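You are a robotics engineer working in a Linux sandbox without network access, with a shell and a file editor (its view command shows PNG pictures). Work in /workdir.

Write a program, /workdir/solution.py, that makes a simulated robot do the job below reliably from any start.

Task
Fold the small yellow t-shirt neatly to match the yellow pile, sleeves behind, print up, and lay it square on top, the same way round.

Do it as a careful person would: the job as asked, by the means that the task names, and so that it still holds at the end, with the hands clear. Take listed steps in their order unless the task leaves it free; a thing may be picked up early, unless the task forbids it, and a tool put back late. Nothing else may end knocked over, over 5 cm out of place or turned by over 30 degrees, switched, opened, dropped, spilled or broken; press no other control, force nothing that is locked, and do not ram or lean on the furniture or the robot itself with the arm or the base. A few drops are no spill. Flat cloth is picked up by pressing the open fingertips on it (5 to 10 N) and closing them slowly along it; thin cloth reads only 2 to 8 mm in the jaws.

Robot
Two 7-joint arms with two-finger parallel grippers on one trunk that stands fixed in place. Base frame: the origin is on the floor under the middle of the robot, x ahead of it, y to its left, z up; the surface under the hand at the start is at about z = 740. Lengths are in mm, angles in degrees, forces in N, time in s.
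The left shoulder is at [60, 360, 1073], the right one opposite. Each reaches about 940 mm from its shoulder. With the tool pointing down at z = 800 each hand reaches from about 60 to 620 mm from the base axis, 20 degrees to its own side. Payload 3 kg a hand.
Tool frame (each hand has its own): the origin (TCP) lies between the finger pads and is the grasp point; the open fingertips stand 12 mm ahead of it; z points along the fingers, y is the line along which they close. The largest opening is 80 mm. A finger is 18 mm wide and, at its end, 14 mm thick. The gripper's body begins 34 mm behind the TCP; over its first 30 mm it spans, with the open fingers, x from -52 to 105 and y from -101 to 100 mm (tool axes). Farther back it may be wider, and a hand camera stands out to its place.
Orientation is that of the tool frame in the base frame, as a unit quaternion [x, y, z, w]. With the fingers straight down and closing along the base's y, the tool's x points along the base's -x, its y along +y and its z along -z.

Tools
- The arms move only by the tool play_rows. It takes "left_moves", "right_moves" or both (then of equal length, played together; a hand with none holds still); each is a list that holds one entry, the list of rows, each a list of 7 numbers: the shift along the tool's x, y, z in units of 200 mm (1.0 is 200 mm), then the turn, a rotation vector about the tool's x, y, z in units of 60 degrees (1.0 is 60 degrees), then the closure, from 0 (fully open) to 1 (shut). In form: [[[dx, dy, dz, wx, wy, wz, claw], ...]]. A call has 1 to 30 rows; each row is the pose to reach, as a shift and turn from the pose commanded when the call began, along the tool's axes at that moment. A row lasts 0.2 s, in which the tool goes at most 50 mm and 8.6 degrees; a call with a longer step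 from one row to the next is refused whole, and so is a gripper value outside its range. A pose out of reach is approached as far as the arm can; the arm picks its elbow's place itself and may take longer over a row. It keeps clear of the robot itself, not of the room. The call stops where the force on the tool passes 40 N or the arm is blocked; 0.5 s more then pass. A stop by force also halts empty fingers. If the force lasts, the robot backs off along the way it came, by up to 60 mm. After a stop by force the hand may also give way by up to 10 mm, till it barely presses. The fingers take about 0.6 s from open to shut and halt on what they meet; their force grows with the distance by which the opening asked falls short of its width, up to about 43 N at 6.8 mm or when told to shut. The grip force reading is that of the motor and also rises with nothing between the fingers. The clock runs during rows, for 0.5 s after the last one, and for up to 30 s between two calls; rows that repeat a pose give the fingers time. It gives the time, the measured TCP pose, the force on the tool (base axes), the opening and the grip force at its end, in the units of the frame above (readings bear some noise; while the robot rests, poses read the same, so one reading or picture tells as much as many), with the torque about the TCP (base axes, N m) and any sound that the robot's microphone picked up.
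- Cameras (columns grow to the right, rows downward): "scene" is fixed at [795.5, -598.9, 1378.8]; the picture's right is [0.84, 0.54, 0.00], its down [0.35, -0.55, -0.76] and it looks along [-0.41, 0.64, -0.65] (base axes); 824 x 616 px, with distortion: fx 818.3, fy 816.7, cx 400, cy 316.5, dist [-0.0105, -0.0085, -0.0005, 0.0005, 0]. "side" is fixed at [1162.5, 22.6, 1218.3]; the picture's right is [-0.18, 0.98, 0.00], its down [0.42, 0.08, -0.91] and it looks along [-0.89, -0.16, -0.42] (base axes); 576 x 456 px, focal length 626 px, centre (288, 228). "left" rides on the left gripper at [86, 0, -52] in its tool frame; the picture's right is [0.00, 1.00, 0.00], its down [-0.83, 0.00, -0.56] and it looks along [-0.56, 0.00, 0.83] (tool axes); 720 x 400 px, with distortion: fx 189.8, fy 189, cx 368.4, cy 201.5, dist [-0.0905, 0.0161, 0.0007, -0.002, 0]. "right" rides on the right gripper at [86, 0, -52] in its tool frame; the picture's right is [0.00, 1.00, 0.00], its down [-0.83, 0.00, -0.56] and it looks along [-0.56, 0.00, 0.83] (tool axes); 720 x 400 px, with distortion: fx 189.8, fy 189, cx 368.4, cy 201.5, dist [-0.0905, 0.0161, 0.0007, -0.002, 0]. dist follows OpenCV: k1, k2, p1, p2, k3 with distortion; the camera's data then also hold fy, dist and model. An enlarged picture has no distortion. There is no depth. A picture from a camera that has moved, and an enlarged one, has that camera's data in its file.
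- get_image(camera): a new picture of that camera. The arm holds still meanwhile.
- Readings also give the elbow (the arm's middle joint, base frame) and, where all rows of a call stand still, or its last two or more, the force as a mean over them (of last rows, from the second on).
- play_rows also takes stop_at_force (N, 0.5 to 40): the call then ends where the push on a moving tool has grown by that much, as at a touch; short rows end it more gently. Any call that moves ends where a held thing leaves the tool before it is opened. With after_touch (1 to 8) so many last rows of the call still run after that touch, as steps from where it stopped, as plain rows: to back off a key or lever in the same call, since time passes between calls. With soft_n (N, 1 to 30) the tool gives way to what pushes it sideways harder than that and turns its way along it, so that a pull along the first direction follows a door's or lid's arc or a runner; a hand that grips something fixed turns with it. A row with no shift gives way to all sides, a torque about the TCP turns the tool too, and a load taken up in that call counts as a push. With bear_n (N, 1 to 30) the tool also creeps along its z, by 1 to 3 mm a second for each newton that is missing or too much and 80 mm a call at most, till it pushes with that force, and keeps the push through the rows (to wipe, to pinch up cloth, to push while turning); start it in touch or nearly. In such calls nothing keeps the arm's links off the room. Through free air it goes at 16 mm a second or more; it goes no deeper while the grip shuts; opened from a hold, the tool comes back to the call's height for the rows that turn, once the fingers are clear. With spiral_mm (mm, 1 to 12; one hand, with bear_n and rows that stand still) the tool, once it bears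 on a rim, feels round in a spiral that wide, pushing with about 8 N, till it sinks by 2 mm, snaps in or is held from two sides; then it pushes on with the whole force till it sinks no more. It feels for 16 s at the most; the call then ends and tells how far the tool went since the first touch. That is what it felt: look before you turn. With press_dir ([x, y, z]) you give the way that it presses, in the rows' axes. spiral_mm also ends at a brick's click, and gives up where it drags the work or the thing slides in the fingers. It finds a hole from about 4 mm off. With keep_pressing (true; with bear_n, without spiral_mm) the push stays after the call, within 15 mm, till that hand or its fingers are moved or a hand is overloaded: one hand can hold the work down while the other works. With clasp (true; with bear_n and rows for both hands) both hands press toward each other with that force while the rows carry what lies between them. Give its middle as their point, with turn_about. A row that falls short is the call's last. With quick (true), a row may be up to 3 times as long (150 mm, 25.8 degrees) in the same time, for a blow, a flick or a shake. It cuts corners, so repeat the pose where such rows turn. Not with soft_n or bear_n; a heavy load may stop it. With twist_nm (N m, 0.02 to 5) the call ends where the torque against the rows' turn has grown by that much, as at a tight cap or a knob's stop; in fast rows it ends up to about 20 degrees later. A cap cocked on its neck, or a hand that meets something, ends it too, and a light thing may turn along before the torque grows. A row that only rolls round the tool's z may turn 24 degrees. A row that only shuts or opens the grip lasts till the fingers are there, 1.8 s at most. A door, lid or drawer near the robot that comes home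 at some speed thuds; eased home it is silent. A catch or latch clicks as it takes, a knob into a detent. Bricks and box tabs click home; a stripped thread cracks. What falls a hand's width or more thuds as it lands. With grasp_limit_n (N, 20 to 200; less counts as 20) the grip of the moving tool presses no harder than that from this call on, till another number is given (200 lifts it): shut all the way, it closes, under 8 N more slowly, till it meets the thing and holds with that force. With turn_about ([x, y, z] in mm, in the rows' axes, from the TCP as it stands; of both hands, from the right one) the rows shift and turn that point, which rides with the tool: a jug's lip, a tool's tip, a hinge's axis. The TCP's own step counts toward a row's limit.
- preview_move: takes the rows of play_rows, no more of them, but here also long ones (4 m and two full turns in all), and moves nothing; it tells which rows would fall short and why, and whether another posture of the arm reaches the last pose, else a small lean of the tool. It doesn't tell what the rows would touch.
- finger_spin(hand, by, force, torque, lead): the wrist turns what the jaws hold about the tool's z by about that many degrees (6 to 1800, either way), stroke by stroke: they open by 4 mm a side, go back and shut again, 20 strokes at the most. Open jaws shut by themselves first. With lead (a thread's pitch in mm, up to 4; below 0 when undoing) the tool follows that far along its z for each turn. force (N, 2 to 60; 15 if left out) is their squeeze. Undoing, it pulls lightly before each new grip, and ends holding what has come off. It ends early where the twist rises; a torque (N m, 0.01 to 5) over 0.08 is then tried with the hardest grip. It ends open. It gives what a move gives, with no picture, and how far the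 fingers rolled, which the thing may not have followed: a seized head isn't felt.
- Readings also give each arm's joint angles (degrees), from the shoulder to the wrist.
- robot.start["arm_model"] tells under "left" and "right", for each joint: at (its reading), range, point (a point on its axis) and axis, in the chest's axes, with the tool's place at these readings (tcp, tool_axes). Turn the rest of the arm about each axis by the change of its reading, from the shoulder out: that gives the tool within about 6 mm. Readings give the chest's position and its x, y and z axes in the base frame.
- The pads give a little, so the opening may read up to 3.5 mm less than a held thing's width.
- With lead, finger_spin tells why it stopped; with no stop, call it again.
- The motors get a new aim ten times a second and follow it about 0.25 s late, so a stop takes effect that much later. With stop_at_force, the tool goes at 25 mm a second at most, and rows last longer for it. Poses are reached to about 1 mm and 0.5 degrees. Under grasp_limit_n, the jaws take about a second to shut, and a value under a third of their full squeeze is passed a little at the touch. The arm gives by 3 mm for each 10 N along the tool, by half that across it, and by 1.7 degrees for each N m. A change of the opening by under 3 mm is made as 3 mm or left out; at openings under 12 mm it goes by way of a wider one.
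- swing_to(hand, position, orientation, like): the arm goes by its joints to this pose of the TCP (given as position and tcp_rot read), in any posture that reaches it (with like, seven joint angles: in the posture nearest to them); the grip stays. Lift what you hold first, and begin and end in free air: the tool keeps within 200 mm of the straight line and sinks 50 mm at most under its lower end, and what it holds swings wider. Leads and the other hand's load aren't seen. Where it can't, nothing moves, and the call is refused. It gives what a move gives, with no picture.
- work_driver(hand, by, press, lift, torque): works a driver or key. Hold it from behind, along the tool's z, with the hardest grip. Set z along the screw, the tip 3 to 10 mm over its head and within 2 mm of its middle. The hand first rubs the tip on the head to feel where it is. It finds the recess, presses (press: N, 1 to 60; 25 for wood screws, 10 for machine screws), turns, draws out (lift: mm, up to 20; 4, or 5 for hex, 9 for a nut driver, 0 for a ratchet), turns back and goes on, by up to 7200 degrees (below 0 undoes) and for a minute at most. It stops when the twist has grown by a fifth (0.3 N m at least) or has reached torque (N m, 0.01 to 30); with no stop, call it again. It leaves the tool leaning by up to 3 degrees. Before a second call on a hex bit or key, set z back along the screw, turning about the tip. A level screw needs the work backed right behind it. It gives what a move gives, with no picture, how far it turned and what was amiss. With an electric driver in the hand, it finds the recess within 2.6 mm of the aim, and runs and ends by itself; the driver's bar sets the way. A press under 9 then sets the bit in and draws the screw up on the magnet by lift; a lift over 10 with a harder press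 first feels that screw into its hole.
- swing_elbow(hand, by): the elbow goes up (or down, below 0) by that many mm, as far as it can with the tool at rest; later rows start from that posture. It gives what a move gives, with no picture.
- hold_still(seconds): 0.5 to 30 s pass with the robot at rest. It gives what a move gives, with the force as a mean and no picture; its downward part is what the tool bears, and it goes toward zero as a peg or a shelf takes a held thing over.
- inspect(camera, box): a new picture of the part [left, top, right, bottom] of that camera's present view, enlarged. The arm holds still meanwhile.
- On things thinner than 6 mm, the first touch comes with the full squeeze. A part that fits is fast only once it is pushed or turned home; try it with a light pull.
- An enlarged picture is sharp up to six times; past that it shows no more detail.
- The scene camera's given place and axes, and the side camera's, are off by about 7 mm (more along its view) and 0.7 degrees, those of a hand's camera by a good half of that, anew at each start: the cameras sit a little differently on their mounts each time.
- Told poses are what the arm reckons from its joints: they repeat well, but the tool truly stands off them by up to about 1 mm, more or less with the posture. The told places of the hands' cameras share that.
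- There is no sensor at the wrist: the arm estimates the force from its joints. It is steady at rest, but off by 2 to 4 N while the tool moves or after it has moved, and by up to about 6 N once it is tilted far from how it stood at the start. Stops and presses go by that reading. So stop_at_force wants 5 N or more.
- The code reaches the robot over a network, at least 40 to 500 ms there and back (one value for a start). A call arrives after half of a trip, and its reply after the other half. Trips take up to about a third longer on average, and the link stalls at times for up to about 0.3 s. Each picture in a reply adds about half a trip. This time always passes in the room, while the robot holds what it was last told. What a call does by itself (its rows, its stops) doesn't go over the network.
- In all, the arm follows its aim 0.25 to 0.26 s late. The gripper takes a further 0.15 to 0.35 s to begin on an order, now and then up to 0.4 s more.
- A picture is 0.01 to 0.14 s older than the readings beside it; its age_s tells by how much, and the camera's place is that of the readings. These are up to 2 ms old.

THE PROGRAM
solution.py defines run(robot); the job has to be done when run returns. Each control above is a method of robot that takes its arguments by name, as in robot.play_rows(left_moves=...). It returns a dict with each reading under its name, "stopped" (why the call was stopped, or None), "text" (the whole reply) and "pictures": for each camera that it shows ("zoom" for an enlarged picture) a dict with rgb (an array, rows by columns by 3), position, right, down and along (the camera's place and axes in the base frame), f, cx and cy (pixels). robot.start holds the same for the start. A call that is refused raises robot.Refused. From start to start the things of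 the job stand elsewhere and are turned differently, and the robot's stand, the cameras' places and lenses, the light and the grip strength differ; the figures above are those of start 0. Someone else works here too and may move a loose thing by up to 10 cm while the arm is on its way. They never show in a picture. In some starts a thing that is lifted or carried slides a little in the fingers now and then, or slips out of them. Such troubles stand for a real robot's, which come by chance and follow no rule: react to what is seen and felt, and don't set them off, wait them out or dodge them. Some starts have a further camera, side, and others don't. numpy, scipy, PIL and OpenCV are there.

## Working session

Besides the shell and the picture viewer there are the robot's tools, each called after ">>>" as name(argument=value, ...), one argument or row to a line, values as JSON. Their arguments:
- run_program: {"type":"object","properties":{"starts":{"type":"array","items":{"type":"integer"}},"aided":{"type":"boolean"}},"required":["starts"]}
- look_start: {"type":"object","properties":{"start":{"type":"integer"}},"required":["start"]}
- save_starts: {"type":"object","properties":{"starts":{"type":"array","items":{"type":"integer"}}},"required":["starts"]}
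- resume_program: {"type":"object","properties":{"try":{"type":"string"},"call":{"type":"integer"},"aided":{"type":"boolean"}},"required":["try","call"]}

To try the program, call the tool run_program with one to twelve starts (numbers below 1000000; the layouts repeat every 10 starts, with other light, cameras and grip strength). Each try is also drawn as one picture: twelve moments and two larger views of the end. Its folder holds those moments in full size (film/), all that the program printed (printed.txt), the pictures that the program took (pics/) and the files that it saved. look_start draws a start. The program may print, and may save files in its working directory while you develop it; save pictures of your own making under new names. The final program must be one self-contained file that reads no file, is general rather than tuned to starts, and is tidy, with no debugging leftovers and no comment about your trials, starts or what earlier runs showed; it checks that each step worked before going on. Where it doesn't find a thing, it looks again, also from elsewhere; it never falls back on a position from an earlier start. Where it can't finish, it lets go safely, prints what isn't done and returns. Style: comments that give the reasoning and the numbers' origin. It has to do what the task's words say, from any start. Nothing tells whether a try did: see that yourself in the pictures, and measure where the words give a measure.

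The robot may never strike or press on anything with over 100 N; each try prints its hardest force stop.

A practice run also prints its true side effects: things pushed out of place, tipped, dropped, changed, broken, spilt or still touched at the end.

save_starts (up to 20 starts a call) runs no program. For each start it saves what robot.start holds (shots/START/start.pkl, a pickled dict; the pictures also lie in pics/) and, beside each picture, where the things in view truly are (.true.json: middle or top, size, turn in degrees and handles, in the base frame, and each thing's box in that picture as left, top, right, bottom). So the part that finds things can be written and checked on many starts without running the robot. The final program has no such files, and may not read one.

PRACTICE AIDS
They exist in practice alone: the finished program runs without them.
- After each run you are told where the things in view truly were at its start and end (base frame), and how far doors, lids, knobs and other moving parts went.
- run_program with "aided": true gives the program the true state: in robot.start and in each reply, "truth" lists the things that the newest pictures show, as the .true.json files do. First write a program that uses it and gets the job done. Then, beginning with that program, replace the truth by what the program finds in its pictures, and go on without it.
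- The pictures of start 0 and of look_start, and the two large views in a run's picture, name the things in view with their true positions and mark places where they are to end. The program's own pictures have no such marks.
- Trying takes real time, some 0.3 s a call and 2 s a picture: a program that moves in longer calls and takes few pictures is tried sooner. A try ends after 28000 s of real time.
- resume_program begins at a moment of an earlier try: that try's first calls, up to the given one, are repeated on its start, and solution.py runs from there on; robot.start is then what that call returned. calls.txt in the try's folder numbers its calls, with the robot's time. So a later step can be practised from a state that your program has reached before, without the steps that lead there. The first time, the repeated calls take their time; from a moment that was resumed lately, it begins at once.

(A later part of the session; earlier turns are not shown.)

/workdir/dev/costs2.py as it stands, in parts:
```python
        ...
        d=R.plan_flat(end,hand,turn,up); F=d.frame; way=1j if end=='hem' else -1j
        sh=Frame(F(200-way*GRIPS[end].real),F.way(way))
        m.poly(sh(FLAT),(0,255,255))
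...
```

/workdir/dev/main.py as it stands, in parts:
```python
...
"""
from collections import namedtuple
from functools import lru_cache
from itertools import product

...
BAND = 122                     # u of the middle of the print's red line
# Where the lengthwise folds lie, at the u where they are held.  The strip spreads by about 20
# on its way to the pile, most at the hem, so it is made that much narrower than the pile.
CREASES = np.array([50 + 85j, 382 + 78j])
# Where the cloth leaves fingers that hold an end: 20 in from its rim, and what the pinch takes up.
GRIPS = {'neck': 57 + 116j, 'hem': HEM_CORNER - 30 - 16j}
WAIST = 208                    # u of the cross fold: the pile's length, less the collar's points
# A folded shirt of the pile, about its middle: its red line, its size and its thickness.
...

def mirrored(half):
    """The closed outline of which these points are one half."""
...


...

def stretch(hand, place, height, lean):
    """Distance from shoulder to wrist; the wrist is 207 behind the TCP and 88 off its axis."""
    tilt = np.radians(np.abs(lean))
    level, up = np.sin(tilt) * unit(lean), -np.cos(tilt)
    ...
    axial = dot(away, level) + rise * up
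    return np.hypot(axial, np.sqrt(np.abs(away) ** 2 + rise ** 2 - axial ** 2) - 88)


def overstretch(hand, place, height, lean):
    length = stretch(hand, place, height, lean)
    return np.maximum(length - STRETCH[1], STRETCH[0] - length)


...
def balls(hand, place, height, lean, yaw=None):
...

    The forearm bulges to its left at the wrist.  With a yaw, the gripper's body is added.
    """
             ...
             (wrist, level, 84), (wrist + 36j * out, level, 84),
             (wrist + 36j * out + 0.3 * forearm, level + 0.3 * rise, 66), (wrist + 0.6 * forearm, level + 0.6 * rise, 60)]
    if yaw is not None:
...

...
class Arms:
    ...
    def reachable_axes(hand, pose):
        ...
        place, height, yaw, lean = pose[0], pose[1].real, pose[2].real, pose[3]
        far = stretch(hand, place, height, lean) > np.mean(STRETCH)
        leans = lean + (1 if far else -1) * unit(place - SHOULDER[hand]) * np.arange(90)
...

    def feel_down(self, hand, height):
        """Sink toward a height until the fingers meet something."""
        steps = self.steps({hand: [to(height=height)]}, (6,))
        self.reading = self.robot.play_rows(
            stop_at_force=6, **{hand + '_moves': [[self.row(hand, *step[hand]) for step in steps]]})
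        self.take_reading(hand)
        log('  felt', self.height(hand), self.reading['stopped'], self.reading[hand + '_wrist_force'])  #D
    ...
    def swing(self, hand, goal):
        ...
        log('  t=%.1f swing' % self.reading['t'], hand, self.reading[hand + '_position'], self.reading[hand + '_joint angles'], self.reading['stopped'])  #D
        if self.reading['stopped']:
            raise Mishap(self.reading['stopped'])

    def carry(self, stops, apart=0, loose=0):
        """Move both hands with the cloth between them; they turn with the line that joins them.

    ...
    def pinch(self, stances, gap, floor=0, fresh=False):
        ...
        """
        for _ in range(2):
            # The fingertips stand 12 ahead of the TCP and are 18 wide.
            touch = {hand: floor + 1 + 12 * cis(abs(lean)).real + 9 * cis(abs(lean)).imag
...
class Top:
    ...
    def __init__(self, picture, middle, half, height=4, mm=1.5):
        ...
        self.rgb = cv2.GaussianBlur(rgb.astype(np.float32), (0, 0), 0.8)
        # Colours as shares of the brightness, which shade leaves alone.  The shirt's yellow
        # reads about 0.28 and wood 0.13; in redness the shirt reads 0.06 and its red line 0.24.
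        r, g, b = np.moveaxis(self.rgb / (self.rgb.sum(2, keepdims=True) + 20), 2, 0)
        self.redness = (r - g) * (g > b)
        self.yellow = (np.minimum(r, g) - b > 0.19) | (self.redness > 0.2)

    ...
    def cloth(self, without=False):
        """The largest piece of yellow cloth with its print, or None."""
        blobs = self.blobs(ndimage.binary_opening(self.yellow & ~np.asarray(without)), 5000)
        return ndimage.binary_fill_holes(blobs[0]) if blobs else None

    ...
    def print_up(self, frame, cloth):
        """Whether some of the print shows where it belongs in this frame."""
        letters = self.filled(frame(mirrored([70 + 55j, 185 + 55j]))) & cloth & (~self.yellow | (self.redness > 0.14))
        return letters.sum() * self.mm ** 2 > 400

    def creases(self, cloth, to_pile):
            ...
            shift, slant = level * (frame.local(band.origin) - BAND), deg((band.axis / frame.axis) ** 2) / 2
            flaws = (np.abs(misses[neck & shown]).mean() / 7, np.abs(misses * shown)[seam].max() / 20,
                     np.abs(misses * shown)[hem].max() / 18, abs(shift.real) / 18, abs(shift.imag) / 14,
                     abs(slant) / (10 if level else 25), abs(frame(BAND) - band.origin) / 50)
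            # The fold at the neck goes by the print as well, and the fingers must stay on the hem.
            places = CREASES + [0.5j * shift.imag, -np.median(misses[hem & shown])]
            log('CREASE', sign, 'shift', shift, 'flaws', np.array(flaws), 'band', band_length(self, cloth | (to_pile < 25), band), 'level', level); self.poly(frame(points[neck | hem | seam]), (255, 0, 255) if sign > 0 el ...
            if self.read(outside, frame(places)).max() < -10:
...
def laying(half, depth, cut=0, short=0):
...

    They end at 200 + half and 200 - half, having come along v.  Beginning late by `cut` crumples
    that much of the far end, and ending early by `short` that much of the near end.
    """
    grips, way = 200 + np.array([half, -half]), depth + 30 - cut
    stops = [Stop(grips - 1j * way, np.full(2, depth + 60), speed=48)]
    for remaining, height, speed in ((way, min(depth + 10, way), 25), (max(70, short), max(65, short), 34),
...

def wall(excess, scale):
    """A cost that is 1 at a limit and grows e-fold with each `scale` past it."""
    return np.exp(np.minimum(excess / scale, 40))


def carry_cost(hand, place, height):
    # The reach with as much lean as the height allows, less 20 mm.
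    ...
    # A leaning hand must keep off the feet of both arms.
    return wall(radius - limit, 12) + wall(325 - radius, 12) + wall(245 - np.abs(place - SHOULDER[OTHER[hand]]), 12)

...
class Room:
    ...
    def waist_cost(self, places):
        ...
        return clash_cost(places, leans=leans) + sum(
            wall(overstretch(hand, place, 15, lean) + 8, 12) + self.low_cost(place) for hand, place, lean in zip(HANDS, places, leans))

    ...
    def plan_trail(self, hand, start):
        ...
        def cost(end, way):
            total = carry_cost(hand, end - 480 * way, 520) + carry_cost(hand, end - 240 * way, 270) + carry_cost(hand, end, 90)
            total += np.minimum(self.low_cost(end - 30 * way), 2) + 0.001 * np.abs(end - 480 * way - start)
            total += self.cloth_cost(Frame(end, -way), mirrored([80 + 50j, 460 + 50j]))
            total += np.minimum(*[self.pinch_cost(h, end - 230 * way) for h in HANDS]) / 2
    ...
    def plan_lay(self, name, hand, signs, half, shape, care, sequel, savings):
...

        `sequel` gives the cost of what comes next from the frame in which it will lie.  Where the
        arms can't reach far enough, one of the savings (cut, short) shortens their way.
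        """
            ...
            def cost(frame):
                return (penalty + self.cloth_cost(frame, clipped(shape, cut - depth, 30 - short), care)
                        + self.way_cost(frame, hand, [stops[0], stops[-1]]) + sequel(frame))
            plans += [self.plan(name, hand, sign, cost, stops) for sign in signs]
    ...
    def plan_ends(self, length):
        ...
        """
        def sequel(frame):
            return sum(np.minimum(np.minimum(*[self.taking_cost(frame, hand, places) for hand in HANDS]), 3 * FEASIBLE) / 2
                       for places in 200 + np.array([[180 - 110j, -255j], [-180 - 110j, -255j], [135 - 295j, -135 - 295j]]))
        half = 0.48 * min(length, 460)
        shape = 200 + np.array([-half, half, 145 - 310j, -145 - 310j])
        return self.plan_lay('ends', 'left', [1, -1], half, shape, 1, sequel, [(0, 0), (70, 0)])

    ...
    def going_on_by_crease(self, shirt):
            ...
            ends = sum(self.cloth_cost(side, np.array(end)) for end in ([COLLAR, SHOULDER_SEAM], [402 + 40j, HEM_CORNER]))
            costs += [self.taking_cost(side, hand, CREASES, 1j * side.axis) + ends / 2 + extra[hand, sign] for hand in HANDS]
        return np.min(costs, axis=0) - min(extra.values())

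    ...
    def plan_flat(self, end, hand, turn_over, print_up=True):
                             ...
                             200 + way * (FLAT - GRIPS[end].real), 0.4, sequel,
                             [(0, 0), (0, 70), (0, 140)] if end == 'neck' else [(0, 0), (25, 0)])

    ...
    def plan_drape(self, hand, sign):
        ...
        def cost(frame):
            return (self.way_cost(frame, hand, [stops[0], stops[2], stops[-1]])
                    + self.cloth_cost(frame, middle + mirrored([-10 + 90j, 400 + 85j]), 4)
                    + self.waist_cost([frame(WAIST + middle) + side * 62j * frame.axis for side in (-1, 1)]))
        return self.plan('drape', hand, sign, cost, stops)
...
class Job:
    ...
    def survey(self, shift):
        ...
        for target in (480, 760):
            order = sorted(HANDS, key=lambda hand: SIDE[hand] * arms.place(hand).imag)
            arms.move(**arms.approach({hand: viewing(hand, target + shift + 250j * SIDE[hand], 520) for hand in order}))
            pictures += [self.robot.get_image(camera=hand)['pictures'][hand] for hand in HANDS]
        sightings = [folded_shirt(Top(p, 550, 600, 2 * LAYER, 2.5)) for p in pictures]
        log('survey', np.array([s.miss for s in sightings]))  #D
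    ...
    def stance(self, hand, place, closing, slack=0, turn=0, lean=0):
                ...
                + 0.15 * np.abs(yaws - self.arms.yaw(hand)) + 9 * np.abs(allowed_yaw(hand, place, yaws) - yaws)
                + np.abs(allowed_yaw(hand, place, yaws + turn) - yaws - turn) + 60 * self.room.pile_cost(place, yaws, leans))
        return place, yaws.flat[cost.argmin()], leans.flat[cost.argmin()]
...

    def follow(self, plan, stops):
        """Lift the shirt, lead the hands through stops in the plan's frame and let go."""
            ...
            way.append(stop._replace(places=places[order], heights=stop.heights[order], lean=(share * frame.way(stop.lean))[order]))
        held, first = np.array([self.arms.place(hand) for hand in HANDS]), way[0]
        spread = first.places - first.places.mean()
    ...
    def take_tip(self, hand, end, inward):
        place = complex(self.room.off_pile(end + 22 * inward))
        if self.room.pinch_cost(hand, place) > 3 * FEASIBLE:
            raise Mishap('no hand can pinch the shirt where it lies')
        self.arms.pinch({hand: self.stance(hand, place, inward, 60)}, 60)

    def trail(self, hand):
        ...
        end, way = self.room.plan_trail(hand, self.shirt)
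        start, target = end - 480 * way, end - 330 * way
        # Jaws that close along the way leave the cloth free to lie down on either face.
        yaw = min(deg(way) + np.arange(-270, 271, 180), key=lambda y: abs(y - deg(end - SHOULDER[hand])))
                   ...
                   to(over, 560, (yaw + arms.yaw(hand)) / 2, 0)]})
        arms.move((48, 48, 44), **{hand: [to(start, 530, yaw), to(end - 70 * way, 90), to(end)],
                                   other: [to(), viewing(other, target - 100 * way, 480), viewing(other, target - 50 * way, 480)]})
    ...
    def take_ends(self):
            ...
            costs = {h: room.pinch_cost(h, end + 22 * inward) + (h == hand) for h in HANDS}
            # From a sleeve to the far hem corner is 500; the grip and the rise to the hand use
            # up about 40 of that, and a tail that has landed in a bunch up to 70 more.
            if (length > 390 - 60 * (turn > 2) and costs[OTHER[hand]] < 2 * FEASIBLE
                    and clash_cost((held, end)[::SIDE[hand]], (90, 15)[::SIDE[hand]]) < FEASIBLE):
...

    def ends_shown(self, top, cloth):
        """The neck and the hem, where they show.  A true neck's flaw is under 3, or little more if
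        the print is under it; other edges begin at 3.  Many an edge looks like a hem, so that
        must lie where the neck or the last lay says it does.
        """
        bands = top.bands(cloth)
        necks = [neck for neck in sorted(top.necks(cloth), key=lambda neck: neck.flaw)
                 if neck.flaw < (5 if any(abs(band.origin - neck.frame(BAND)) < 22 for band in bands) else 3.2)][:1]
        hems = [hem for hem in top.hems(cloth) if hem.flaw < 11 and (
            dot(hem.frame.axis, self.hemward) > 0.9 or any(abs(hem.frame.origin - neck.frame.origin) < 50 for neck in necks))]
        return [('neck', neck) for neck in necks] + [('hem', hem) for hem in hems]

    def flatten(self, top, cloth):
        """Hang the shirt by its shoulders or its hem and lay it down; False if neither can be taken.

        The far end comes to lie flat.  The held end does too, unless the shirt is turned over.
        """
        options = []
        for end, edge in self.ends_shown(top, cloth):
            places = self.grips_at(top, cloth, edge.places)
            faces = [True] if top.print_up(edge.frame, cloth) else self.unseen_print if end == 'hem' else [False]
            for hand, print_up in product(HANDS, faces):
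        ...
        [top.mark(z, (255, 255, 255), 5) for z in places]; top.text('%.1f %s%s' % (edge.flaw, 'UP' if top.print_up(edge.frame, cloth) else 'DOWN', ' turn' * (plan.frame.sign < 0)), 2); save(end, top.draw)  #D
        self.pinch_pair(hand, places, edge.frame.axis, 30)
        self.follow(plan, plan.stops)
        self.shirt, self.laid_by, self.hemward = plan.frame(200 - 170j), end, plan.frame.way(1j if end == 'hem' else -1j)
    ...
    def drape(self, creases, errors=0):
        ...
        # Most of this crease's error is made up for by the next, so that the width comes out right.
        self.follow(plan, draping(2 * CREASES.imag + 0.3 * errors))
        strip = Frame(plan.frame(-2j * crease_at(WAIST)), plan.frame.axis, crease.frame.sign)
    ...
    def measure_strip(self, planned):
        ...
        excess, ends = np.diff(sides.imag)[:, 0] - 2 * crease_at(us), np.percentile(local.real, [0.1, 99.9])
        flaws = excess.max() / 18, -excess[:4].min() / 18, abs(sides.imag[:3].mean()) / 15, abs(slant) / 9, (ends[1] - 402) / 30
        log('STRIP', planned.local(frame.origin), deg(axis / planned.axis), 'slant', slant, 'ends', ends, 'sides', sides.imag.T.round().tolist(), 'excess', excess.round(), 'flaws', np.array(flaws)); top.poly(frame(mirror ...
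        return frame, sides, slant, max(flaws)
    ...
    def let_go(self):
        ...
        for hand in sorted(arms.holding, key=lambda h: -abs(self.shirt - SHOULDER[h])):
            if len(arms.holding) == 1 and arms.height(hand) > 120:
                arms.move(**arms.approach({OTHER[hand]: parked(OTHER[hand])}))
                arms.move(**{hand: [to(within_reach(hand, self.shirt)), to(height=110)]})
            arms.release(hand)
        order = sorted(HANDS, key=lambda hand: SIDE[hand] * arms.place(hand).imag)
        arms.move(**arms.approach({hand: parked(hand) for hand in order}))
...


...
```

View /workdir/w/m.png

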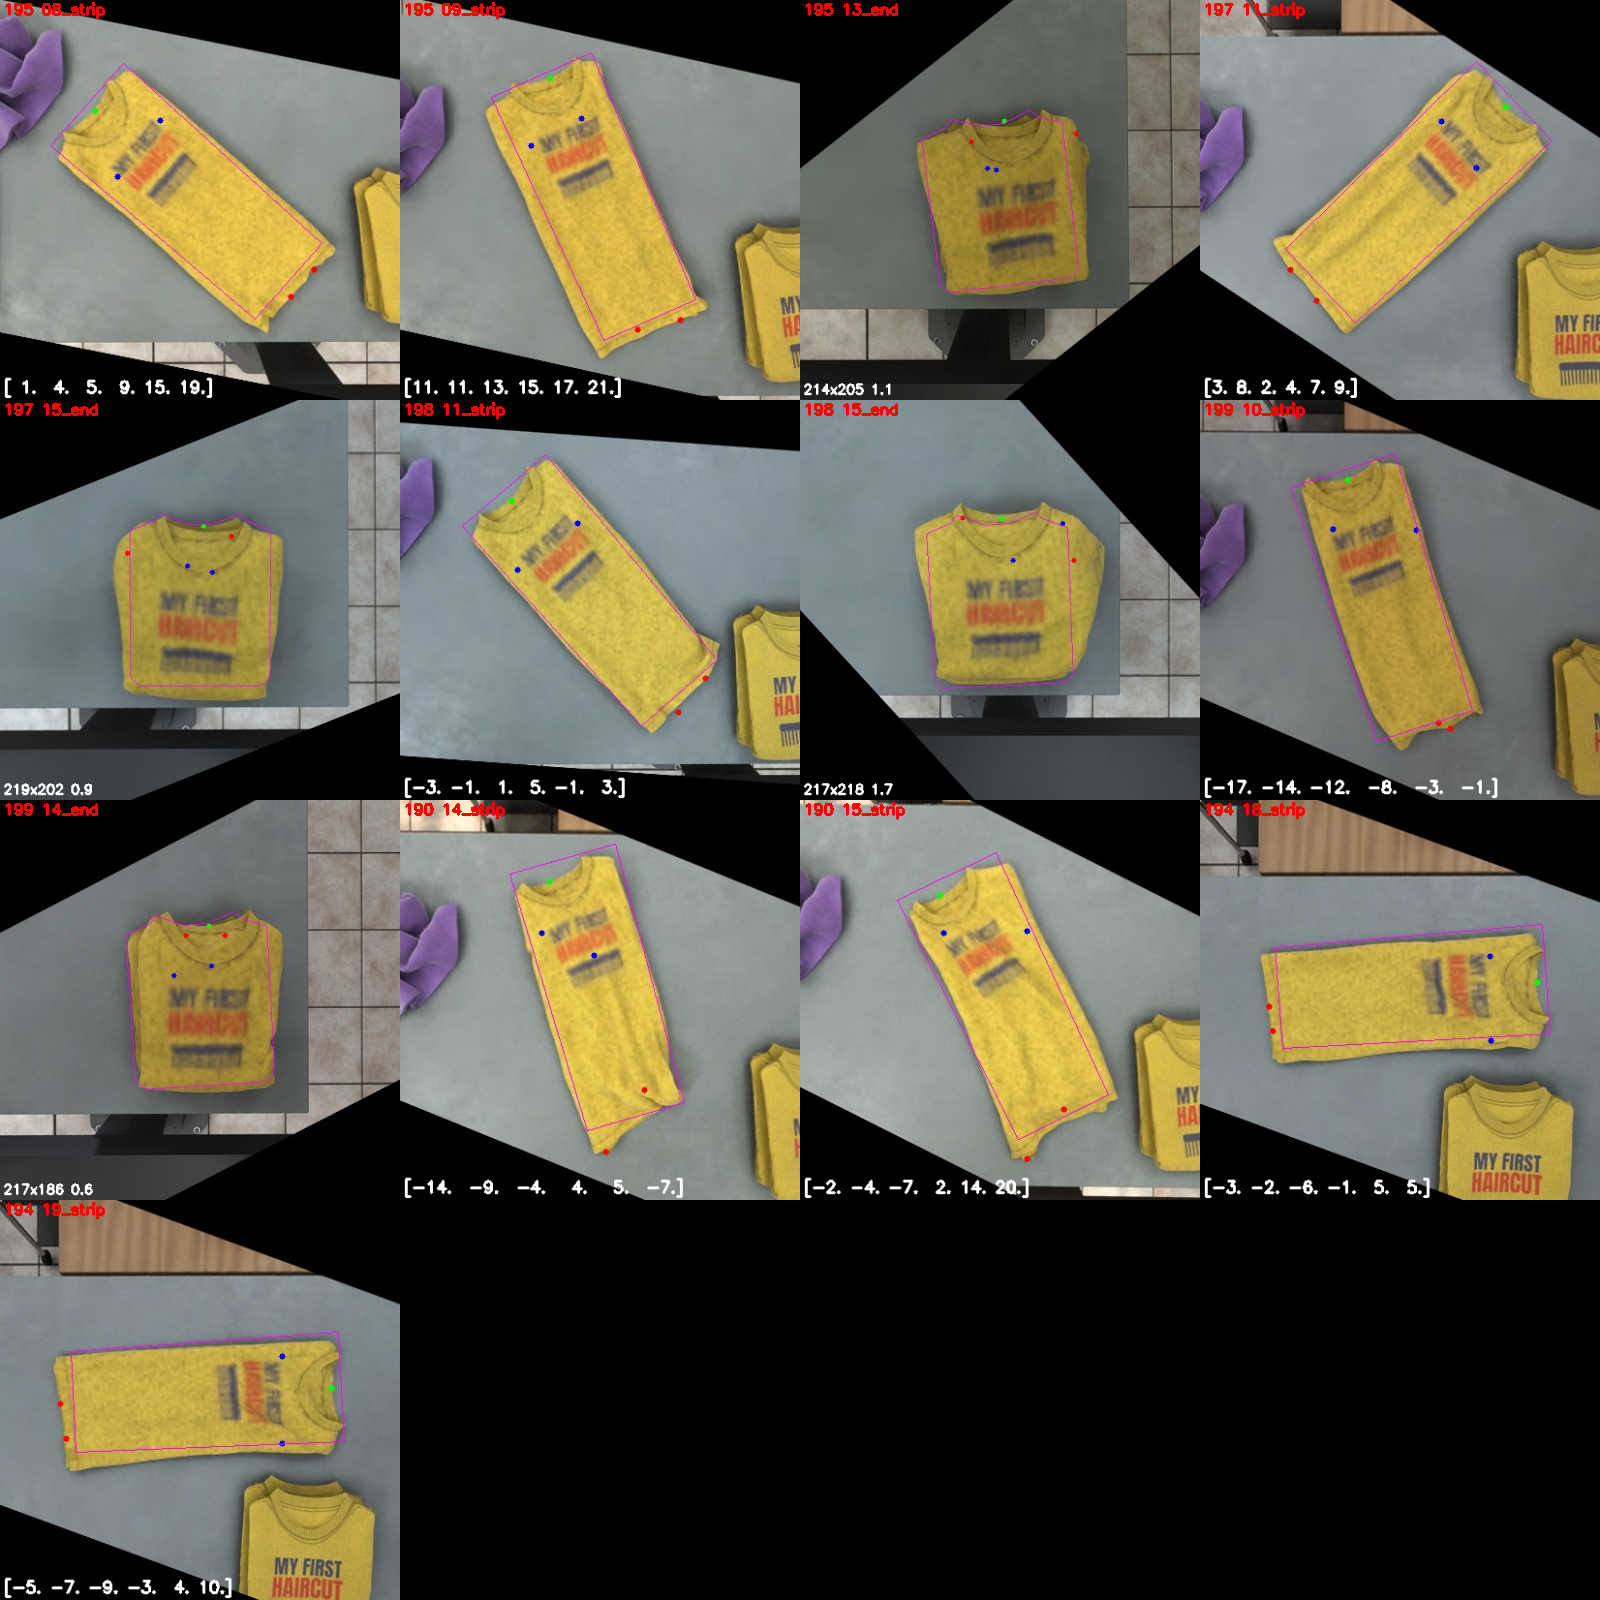

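```bash
cd /workdir; cp dev/main.py dev/main_v6.py; cat dev/ed.py; cat > /tmp/e.py <<'EOF'
from ed import Ed
e=Ed()
e.sub("""# Where the lengthwise folds lie, at the u where they are held.  The strip spreads by about 20
# on its way to the pile, most at the hem, so it is made that much narrower than the pile.
CREASES = np.array([50 + 85j, 382 + 78j])""","""# Where the lengthwise folds lie, at the u where they are held.  The strip spreads by about 30
# on its way to the pile, most at the hem, so it is made that much narrower than the pile.
CREASES = np.array([50 + 79j, 382 + 73j])""")
e.sub("WAIST = 208 ","WAIST = 211 ")
e.sub('''def stretch(hand, place, height, lean):
    """Distance from shoulder to wrist; the wrist is 207 behind the TCP and 88 off its axis."""
''','''def posture(hand, place, height, lean):
    """The distance from shoulder to wrist, and the wrist's bend, with the elbow up.

    The wrist is 207 behind the TCP and 88 off its axis; upper arm and forearm measure 327 and 393.
    """
''')
e.sub('''    return np.hypot(axial, np.sqrt(np.abs(away) ** 2 + rise ** 2 - axial ** 2) - 88)


def overstretch(hand, place, height, lean):
    length = stretch(hand, place, height, lean)
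    return np.maximum(length - STRETCH[1], STRETCH[0] - length)
''','''    line = -axial + 1j * (np.sqrt(np.abs(away) ** 2 + rise ** 2 - axial ** 2) - 88)
    length = np.abs(line)
    at_wrist = np.degrees(np.arccos(np.clip((393 ** 2 - 327 ** 2 + length ** 2) / (2 * 393 * length), -1, 1)))
    return length, deg(line) - at_wrist - 12


def overstretch(hand, place, height, lean):
    """By how many mm a pose is beyond the elbow's range, or the wrist's, which ends at -33 degrees."""
    length, bend = posture(hand, place, height, lean)
    return np.max([length - STRETCH[1], STRETCH[0] - length, 3 * (-24 - bend)], axis=0)


def spin(hand, place, lean):
    """The sideways lean of a low hand whose wrist is about straight, which makes the forearm spin."""
    return np.abs((lean / unit(place - SHOULDER[hand])).imag) / (1 + wall(posture(hand, place, 13, lean)[1] - 5, 4))
''')
e.sub("far = stretch(hand, place, height, lean) > np.mean(STRETCH)","far = posture(hand, place, height, lean)[0] > np.mean(STRETCH)")
e.sub('''def wall(excess, scale):
    """A cost that is 1 at a limit and grows e-fold with each `scale` past it."""
    return np.exp(np.minimum(excess / scale, 40))


''','''def either(one, other):
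    """The cost of having two ways to go on: that of the better, and a little if the other is barred."""
    return np.minimum(one, other) + np.minimum(np.maximum(one, other), 12) / 6


''')
e.sub('''def mirrored(half):''','''def wall(excess, scale):
    """A cost that is 1 at a limit and grows e-fold with each `scale` past it."""
    return np.exp(np.minimum(excess / scale, 40))


def mirrored(half):''')
e.sub("(wrist + 36j * out + 0.3 * forearm, level + 0.3 * rise, 66), (wrist + 0.6 * forearm, level + 0.6 * rise, 60)]",
      "(wrist + 36j * out + 0.3 * forearm, level + 0.3 * rise, 70), (wrist + 0.6 * forearm, level + 0.6 * rise, 80)]")
e.sub("The forearm bulges to its left at the wrist.  With a yaw, the gripper's body is added.",
      "The forearm bulges to its left at the wrist, and its other end sways.  With a yaw, the\n    gripper's body is added.")
e.sub("""        if self.reading['stopped']:
            raise Mishap(self.reading['stopped'])

    def carry""","""
    def carry""")
e.sub("""        for _ in range(2):
            # The fingertips stand 12""","""        for gap in (gap, gap + 14):
            # The fingertips stand 12""")
e.sub("""The shirt's yellow
        # reads about 0.28 and wood 0.13; in redness""","""The shirt's yellow
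        # reads 0.22 and wood under 0.15; in redness""")
e.sub("- b > 0.19)","- b > 0.177)")
e.sub("""        blobs = self.blobs(ndimage.binary_opening(self.yellow & ~np.asarray(without)), 5000)
        return ndimage.binary_fill_holes(blobs[0]) if blobs else None""","""        blobs = self.blobs(ndimage.binary_opening(ndimage.binary_fill_holes(self.yellow) & ~np.asarray(without)), 5000)
        return blobs[0] if blobs else None""")
e.sub("""        letters = self.filled(frame(mirrored([70 + 55j, 185 + 55j]))) & cloth & (~self.yellow | (self.redness > 0.14))
        return letters.sum() * self.mm ** 2 > 400""","""        letters = self.filled(frame(mirrored([60 + 65j, 190 + 65j]))) & cloth & (~self.yellow | (self.redness > 0.14))
        return letters.sum() * self.mm ** 2 > 300""")
e.sub("""            flaws = (np.abs(misses[neck & shown]).mean() / 7, np.abs(misses * shown)[seam].max() / 20,
                     np.abs(misses * shown)[hem].max() / 18, abs(shift.real) / 18, abs(shift.imag) / 14,
                     abs(slant) / (10 if level else 25), abs(frame(BAND) - band.origin) / 50)
            # The fold at the neck goes by the print as well, and the fingers must stay on the hem.
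            places = CREASES + [0.5j * shift.imag, -np.median(misses[hem & shown])]
""","""            # A hem that is evenly short, being turned in or rising over the pile, does no harm.
            lack = np.median(misses[hem & shown])
            flaws = (np.abs(misses[neck & shown]).mean() / 7, np.abs(misses * shown)[seam].max() / 20,
                     np.abs(misses[hem & shown] - lack).max() / 18, abs(lack) / 40, abs(shift.real) / 20, abs(shift.imag) / 20,
                     abs(slant) / (10 if level else 25), abs(frame(BAND) - band.origin) / 50)
            # The fold at the neck goes by the print as well, and the fingers must stay on the hem.
            places = CREASES + [0.5j * shift.imag, -lack]
""")
e.sub("""    They end at 200 + half and 200 - half, having come along v.  Beginning late by `cut` crumples
    that much of the far end, and ending early by `short` that much of the near end.
    \"\"\"
    grips, way = 200 + np.array([half, -half]), depth + 30 - cut
""","""    They end at 200 + half and 200 - half, having come along v and dragged it by 60.  Beginning late
    by `cut` crumples that much of the far end, and ending early by `short` that much of the near end.
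    \"\"\"
    grips, way = 200 + np.array([half, -half]) + 60j * (short > 0), depth + 30 - cut
    short += 60 * (short > 0)
""")
e.sub("""    return wall(radius - limit, 12) + wall(325 - radius, 12) + wall(245 - np.abs(place - SHOULDER[OTHER[hand]]), 12)""",
"""    return wall(radius - limit, 12) + wall(345 - radius, 12) + wall(310 - np.abs(place - SHOULDER[OTHER[hand]]), 12)""")
e.sub("""            wall(overstretch(hand, place, 15, lean) + 8, 12) + self.low_cost(place) for hand, place, lean in zip(HANDS, places, leans))""",
"""            wall(overstretch(hand, place, 15, lean) + 8, 12) + spin(hand, place, lean) / 4 + self.low_cost(place)
            for hand, place, lean in zip(HANDS, places, leans))""")
e.sub("""            total = carry_cost(hand, end - 480 * way, 520) + carry_cost(hand, end - 240 * way, 270) + carry_cost(hand, end, 90)
            total += np.minimum(self.low_cost(end - 30 * way), 2) + 0.001 * np.abs(end - 480 * way - start)
            total += self.cloth_cost(Frame(end, -way), mirrored([80 + 50j, 460 + 50j]))""",
"""            total = carry_cost(hand, end - 535 * way, 520) + carry_cost(hand, end - 270 * way, 270) + carry_cost(hand, end, 90)
            total += np.minimum(self.low_cost(end - 30 * way), 2) + 0.001 * np.abs(end - 535 * way - start)
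            total += self.cloth_cost(Frame(end, -way), mirrored([80 + 50j, 490 + 50j]))""")
e.sub("""        `sequel` gives the cost of what comes next from the frame in which it will lie.  Where the
        arms can't reach far enough, one of the savings (cut, short) shortens their way.""",
"""        `sequel` gives the cost of what comes next, from the frame in which it will lie and whether
        its near end will be flat.  Where room is scarce, a saving (cut, short) shortens the way.""")
e.sub("[stops[0], stops[-1]]) + sequel(frame))","[stops[0], stops[-1]]) + sequel(frame, not short))")
e.sub("""        def sequel(frame):
            return sum(np.minimum""","""        def sequel(frame, _):
            return sum(np.minimum""")
e.sub("""            costs += [self.taking_cost(side, hand, CREASES, 1j * side.axis) + ends / 2 + extra[hand, sign] for hand in HANDS]
        return np.min(costs, axis=0) - min(extra.values())""","""            costs.append(ends / 2 - min(extra.values()) + np.minimum(
                *[self.taking_cost(side, hand, CREASES, 1j * side.axis) + extra[hand, sign] for hand in HANDS]))
        return either(*costs)""")
e.sub("""        def sequel(frame):
            shirt = Frame(frame(200 - way * GRIPS[end].real), frame.way(way))
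            if end == 'neck':
                return self.going_on_by_hem(shirt, print_up) + self.cloth_cost(shirt, mirrored([310 + 140j, HEM_CORNER]))
            return self.going_on_by_crease(shirt)
""","""        def sequel(frame, whole):
            shirt = Frame(frame(200 - way * GRIPS[end].real), frame.way(way))
            by_crease = self.going_on_by_crease(shirt) if whole and print_up else np.inf
            if end == 'hem':
                return by_crease
            return either(self.going_on_by_hem(shirt, print_up) + self.cloth_cost(shirt, mirrored([310 + 140j, HEM_CORNER])),
                          by_crease + 2 + 3 * turn_over)
""")
e.sub("[(0, 0), (0, 70), (0, 140)] if end == 'neck'","[(0, 0), (0, 30), (0, 90)] if end == 'neck'")
e.sub("side * 62j * frame.axis","side * 60j * frame.axis")
e.sub("mirrored([-10 + 90j, 400 + 85j]), 4)","mirrored([-10 + 85j, 400 + 80j]), 4)")
e.sub("""+ 60 * self.room.pile_cost(place, yaws, leans))""","""+ 2 * spin(hand, place, leans)
                + 60 * self.room.pile_cost(place, yaws, leans))""")
e.rep('''    def follow(self, plan, stops):''','''        held, first = np.array([self.arms.place(hand) for hand in HANDS]), way[0]''','''    def follow(self, plan, stops, span=np.inf):
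        """Lift the shirt, lead the hands through stops in the plan's frame and let go.

        They keep within `span`, the length of the cloth between them.
        """
        log('lay', plan.mark[0][0], plan.cost, plan.hand, plan.frame(200), deg(plan.frame.axis), plan.frame.sign, 'start v', plan.stops[0].places[0].imag, 'end', plan.stops[-1].places[0].imag, 'span', span)  #D
        room, frame, order, way = self.room, plan.frame, slice(None, None, SIDE[plan.hand]), []
        for stop in stops + leaving(stops[-1]):
            middle, half = frame(stop.places.mean()), frame.way(stop.places[0] - stop.places.mean())
            line = middle + np.linspace(1, -1, 13) * unit(half) * min(abs(half), span / 2 + 4)
            to_pile, ends = room.map.read(room.to_pile, line), [0, -1]
            # The pile slides easily: the fingers and the taut cloth between them have to pass above it.
            least = np.interp(min(*to_pile + 25, *to_pile[ends]), [35, 50], [room.pile_height + 30, 0])
            heights = np.maximum(stop.heights, least)
            # Leaning by 20 degrees, a low hand's body comes lower than the pile's top.
            share = np.interp(to_pile[ends] + 2 * np.maximum(heights - 40, 0), [100, 130], [0.4, 1])
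            way.append(stop._replace(places=line[ends][order], heights=heights[order], lean=(share * frame.way(stop.lean))[order]))
''')
e.sub("place = complex(self.room.off_pile(end + 22 * inward))","place = complex(self.room.off_pile(end + 18 * inward))")
e.sub("self.stance(hand, place, inward, 60)}, 60)","self.stance(hand, place, inward, 60)}, 52)")
e.sub("""        start, target = end - 480 * way, end - 330 * way
""","""        # The hand travels 100 farther than it sinks, which draws out a tail that has landed in a bunch.
        start, target = end - 535 * way, end - 335 * way
""")
e.sub("to(start, 530, yaw)","to(start, 525, yaw)")
e.sub("""            # From a sleeve to the far hem corner is 500; the grip and the rise to the hand use
            # up about 40 of that, and a tail that has landed in a bunch up to 70 more.
            if (length > 390 - 60 * (turn > 2)""","""            # From a sleeve to the far hem corner is 500; the grip and the rise to the hand use up
            # about 50 of that.  Less is put up with in the end, as collar and hem can take turns for ever.
            if (length > (400 if turn < 2 else 330)""")
e.rep('''    def ends_shown(self, top, cloth):''','''    def flatten(self, top, cloth):''','''    def ends_shown(self, top, cloth):
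        """The neck and the hem, where they show.

        A true neck's flaw is under 3.5, or up to 5 if the print is under it.  Many an edge looks
        like a hem, so that must lie where the neck or the last lay says it does.
        """
        bands, spots = top.bands(cloth), top.places[cloth]
        necks = [neck._replace(flaw=neck.flaw - 1.5 * any(abs(band.origin - neck.frame(BAND)) < 22 for band in bands))
                 for neck in top.necks(cloth)]
        necks = sorted((neck for neck in necks if neck.flaw < 3.5), key=lambda neck: neck.flaw)[:1]
        hems = [hem for hem in top.hems(cloth) if hem.flaw < 8.5 and (
            dot(hem.frame.axis, self.hemward) > 0.4 or any(abs(hem.frame.origin - neck.frame.origin) < 50 for neck in necks))]
        if self.laid_by == 'neck':
            # Here the far end is the hem, even where a corner is tucked under.
            ends = np.array([spots[dot(spots, self.hemward * cis(turn)).argmax()] for turn in (42, -42)])
            axis = -1j * unit(ends[0] - ends[1])
            if 200 < abs(ends[0] - ends[1]) < 350 and dot(axis, self.hemward) > 0.85:
                hems = [Edge(ends, Frame(ends.mean() - HEM_CORNER.real * axis, axis), 5)]
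        return [('neck', neck) for neck in necks] + [('hem', hem) for hem in hems]

''')
e.sub("""        self.pinch_pair(hand, places, edge.frame.axis, 30)
        self.follow(plan, plan.stops)""","""        self.pinch_pair(hand, places, edge.frame.axis, 30)
        self.follow(plan, plan.stops, abs(places[0] - places[1]))""")
e.sub("self.follow(plan, draping(2 * CREASES.imag + 0.3 * errors))","self.follow(plan, draping(2 * CREASES.imag + 0.3 * errors), abs(crease.places[0] - crease.places[1]))")
e.sub("flaws = excess.max() / 18, -excess[:4].min() / 18, abs(sides.imag[:3].mean()) / 15, abs(slant) / 9, (ends[1] - 402) / 30",
      "flaws = excess.max() / 24, -excess[:4].min() / 18, abs(sides.imag[:3].mean()) / 16, abs(slant) / 9, (ends[1] - 402) / 40")
e.sub("top.poly(frame(mirrored([-13 + 85j, 402 + 78j])))","top.poly(frame(mirrored([-13 + 79j, 402 + 73j])))")
e.sub("""        order = sorted(HANDS, key=lambda hand: SIDE[hand] * arms.place(hand).imag)
        arms.move(**arms.approach({hand: parked(hand) for hand in order}))

    def recover""","""        # One arm may be in the other's way, so each has two turns, the higher one first.
        for hand in 2 * sorted(HANDS, key=arms.height, reverse=True):
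            with suppress(Mishap):
                arms.move(**arms.approach({hand: parked(hand)}))

    def recover""")
e.sub("""            if len(arms.holding) == 1 and arms.height(hand) > 120:
                arms.move(**arms.approach({OTHER[hand]: parked(OTHER[hand])}))
                arms.move(**{hand: [to(within_reach(hand, self.shirt)), to(height=110)]})
            arms.release(hand)
""","""            with suppress(Mishap):
                if len(arms.holding) == 1 and arms.height(hand) > 120:
                    arms.move(**arms.approach({OTHER[hand]: parked(OTHER[hand])}))
                    arms.move(**{hand: [to(within_reach(hand, self.shirt)), to(height=110)]})
            with suppress(Mishap):
                arms.release(hand)
""")
e.sub("""        if again:
            try:
                self.let_go()
            except Mishap:
                self.arms.take_stock()
""","""        if again:
            self.let_go()
            self.arms.take_stock()
""")
e.sub("from collections import namedtuple\n","from collections import namedtuple\nfrom contextlib import suppress\n")
e.sub("""            self.reading = self.robot.play_rows(
                **{hand + '_moves': [[self.row(hand, *step[hand]) for step in chunk]] for hand in ways})
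""","""            self.play(chunk)
""")
e.sub("""        steps = self.steps({hand: [to(height=height)]}, (6,))
        self.reading = self.robot.play_rows(
            stop_at_force=6, **{hand + '_moves': [[self.row(hand, *step[hand]) for step in steps]]})
""","""        self.play(self.steps({hand: [to(height=height)]}, (6,)), stop_at_force=6)
""")
e.sub('''    def feel_down(self, hand, height):''','''    def play(self, steps, **options):
        try:
            self.reading = self.robot.play_rows(
                **{hand + '_moves': [[self.row(hand, *step[hand]) for step in steps]] for hand in steps[0]}, **options)
        except self.robot.Refused as refusal:
            raise Mishap(str(refusal)) from None

    def feel_down(self, hand, height):''')
e.sub("for number in range(20):","for number in range(30):")
e.save()
EOF
PYTHONPATH=/workdir/dev python3 /tmp/e.py && sed -i 's/GRIPS\[end\].real),F.way(way))/GRIPS[end].real),F.way(way))/' dev/costs2.py && time python3 dev/costs2.py 3 6 4
```

```text
class Ed:
    def __init__(s,path='/workdir/dev/main.py'): s.path=path; s.s=open(path).read()
    def rep(s,a,b,new):
        assert s.s.count(a)==1,(s.s.count(a),a)
        i=s.s.index(a); j=s.s.index(b,i+1) if b else len(s.s); s.s=s.s[:i]+new+s.s[j:]
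    def sub(s,a,b):
        assert s.s.count(a)==1,(s.s.count(a),a); s.s=s.s.replace(a,b)
    def save(s): open(s.path,'w').write(s.s); compile(s.s,s.path,'exec')
3 hem left 20.4 [1.2, 1.2, 2.0, 3.3] cloth 6.6 next 8.5
3 hem right 26.8 [0.2, 0.2, 715.1, 14.8] cloth 3.7 next 8.2
3 neck left 8.6 [0.3, 0.3, 1.4, 2.5] cloth 2.2 next 0.8
3 neck right 16.2 [0.1, 0.1, 0.2, 1.3] cloth 10.9 next 8.1
6 hem left 10.7 [0.9, 1.1, 0.9, 1.1] cloth 5.3 next 3.5
6 hem right 26.9 [5.5, 2.6, 326.7, 13.9] cloth 4.4 next 2.2
6 neck left 9.1 [0.2, 0.2, 0.1, 1.6] cloth 5.6 next 1.2
6 neck right 13.6 [0.2, 0.2, 2.8, 2.0] cloth 3.2 next 142.0
4 hem left 8.9 [0.3, 0.3, 0.5, 0.2] cloth 4.1 next 4.3
4 hem right 4.3 [0.2, 0.1, 22.4, 0.8] cloth 2.8 next 0.5
4 neck left 7.9 [0.1, 0.1, 0.3, 0.5] cloth 0.4 next 4.8
4 neck right 3.5 [0.2, 0.2, 0.1, 0.2] cloth 0.2 next 0.3
real	0m34.140s
user	0m33.472s
sys	0m0.709s
```

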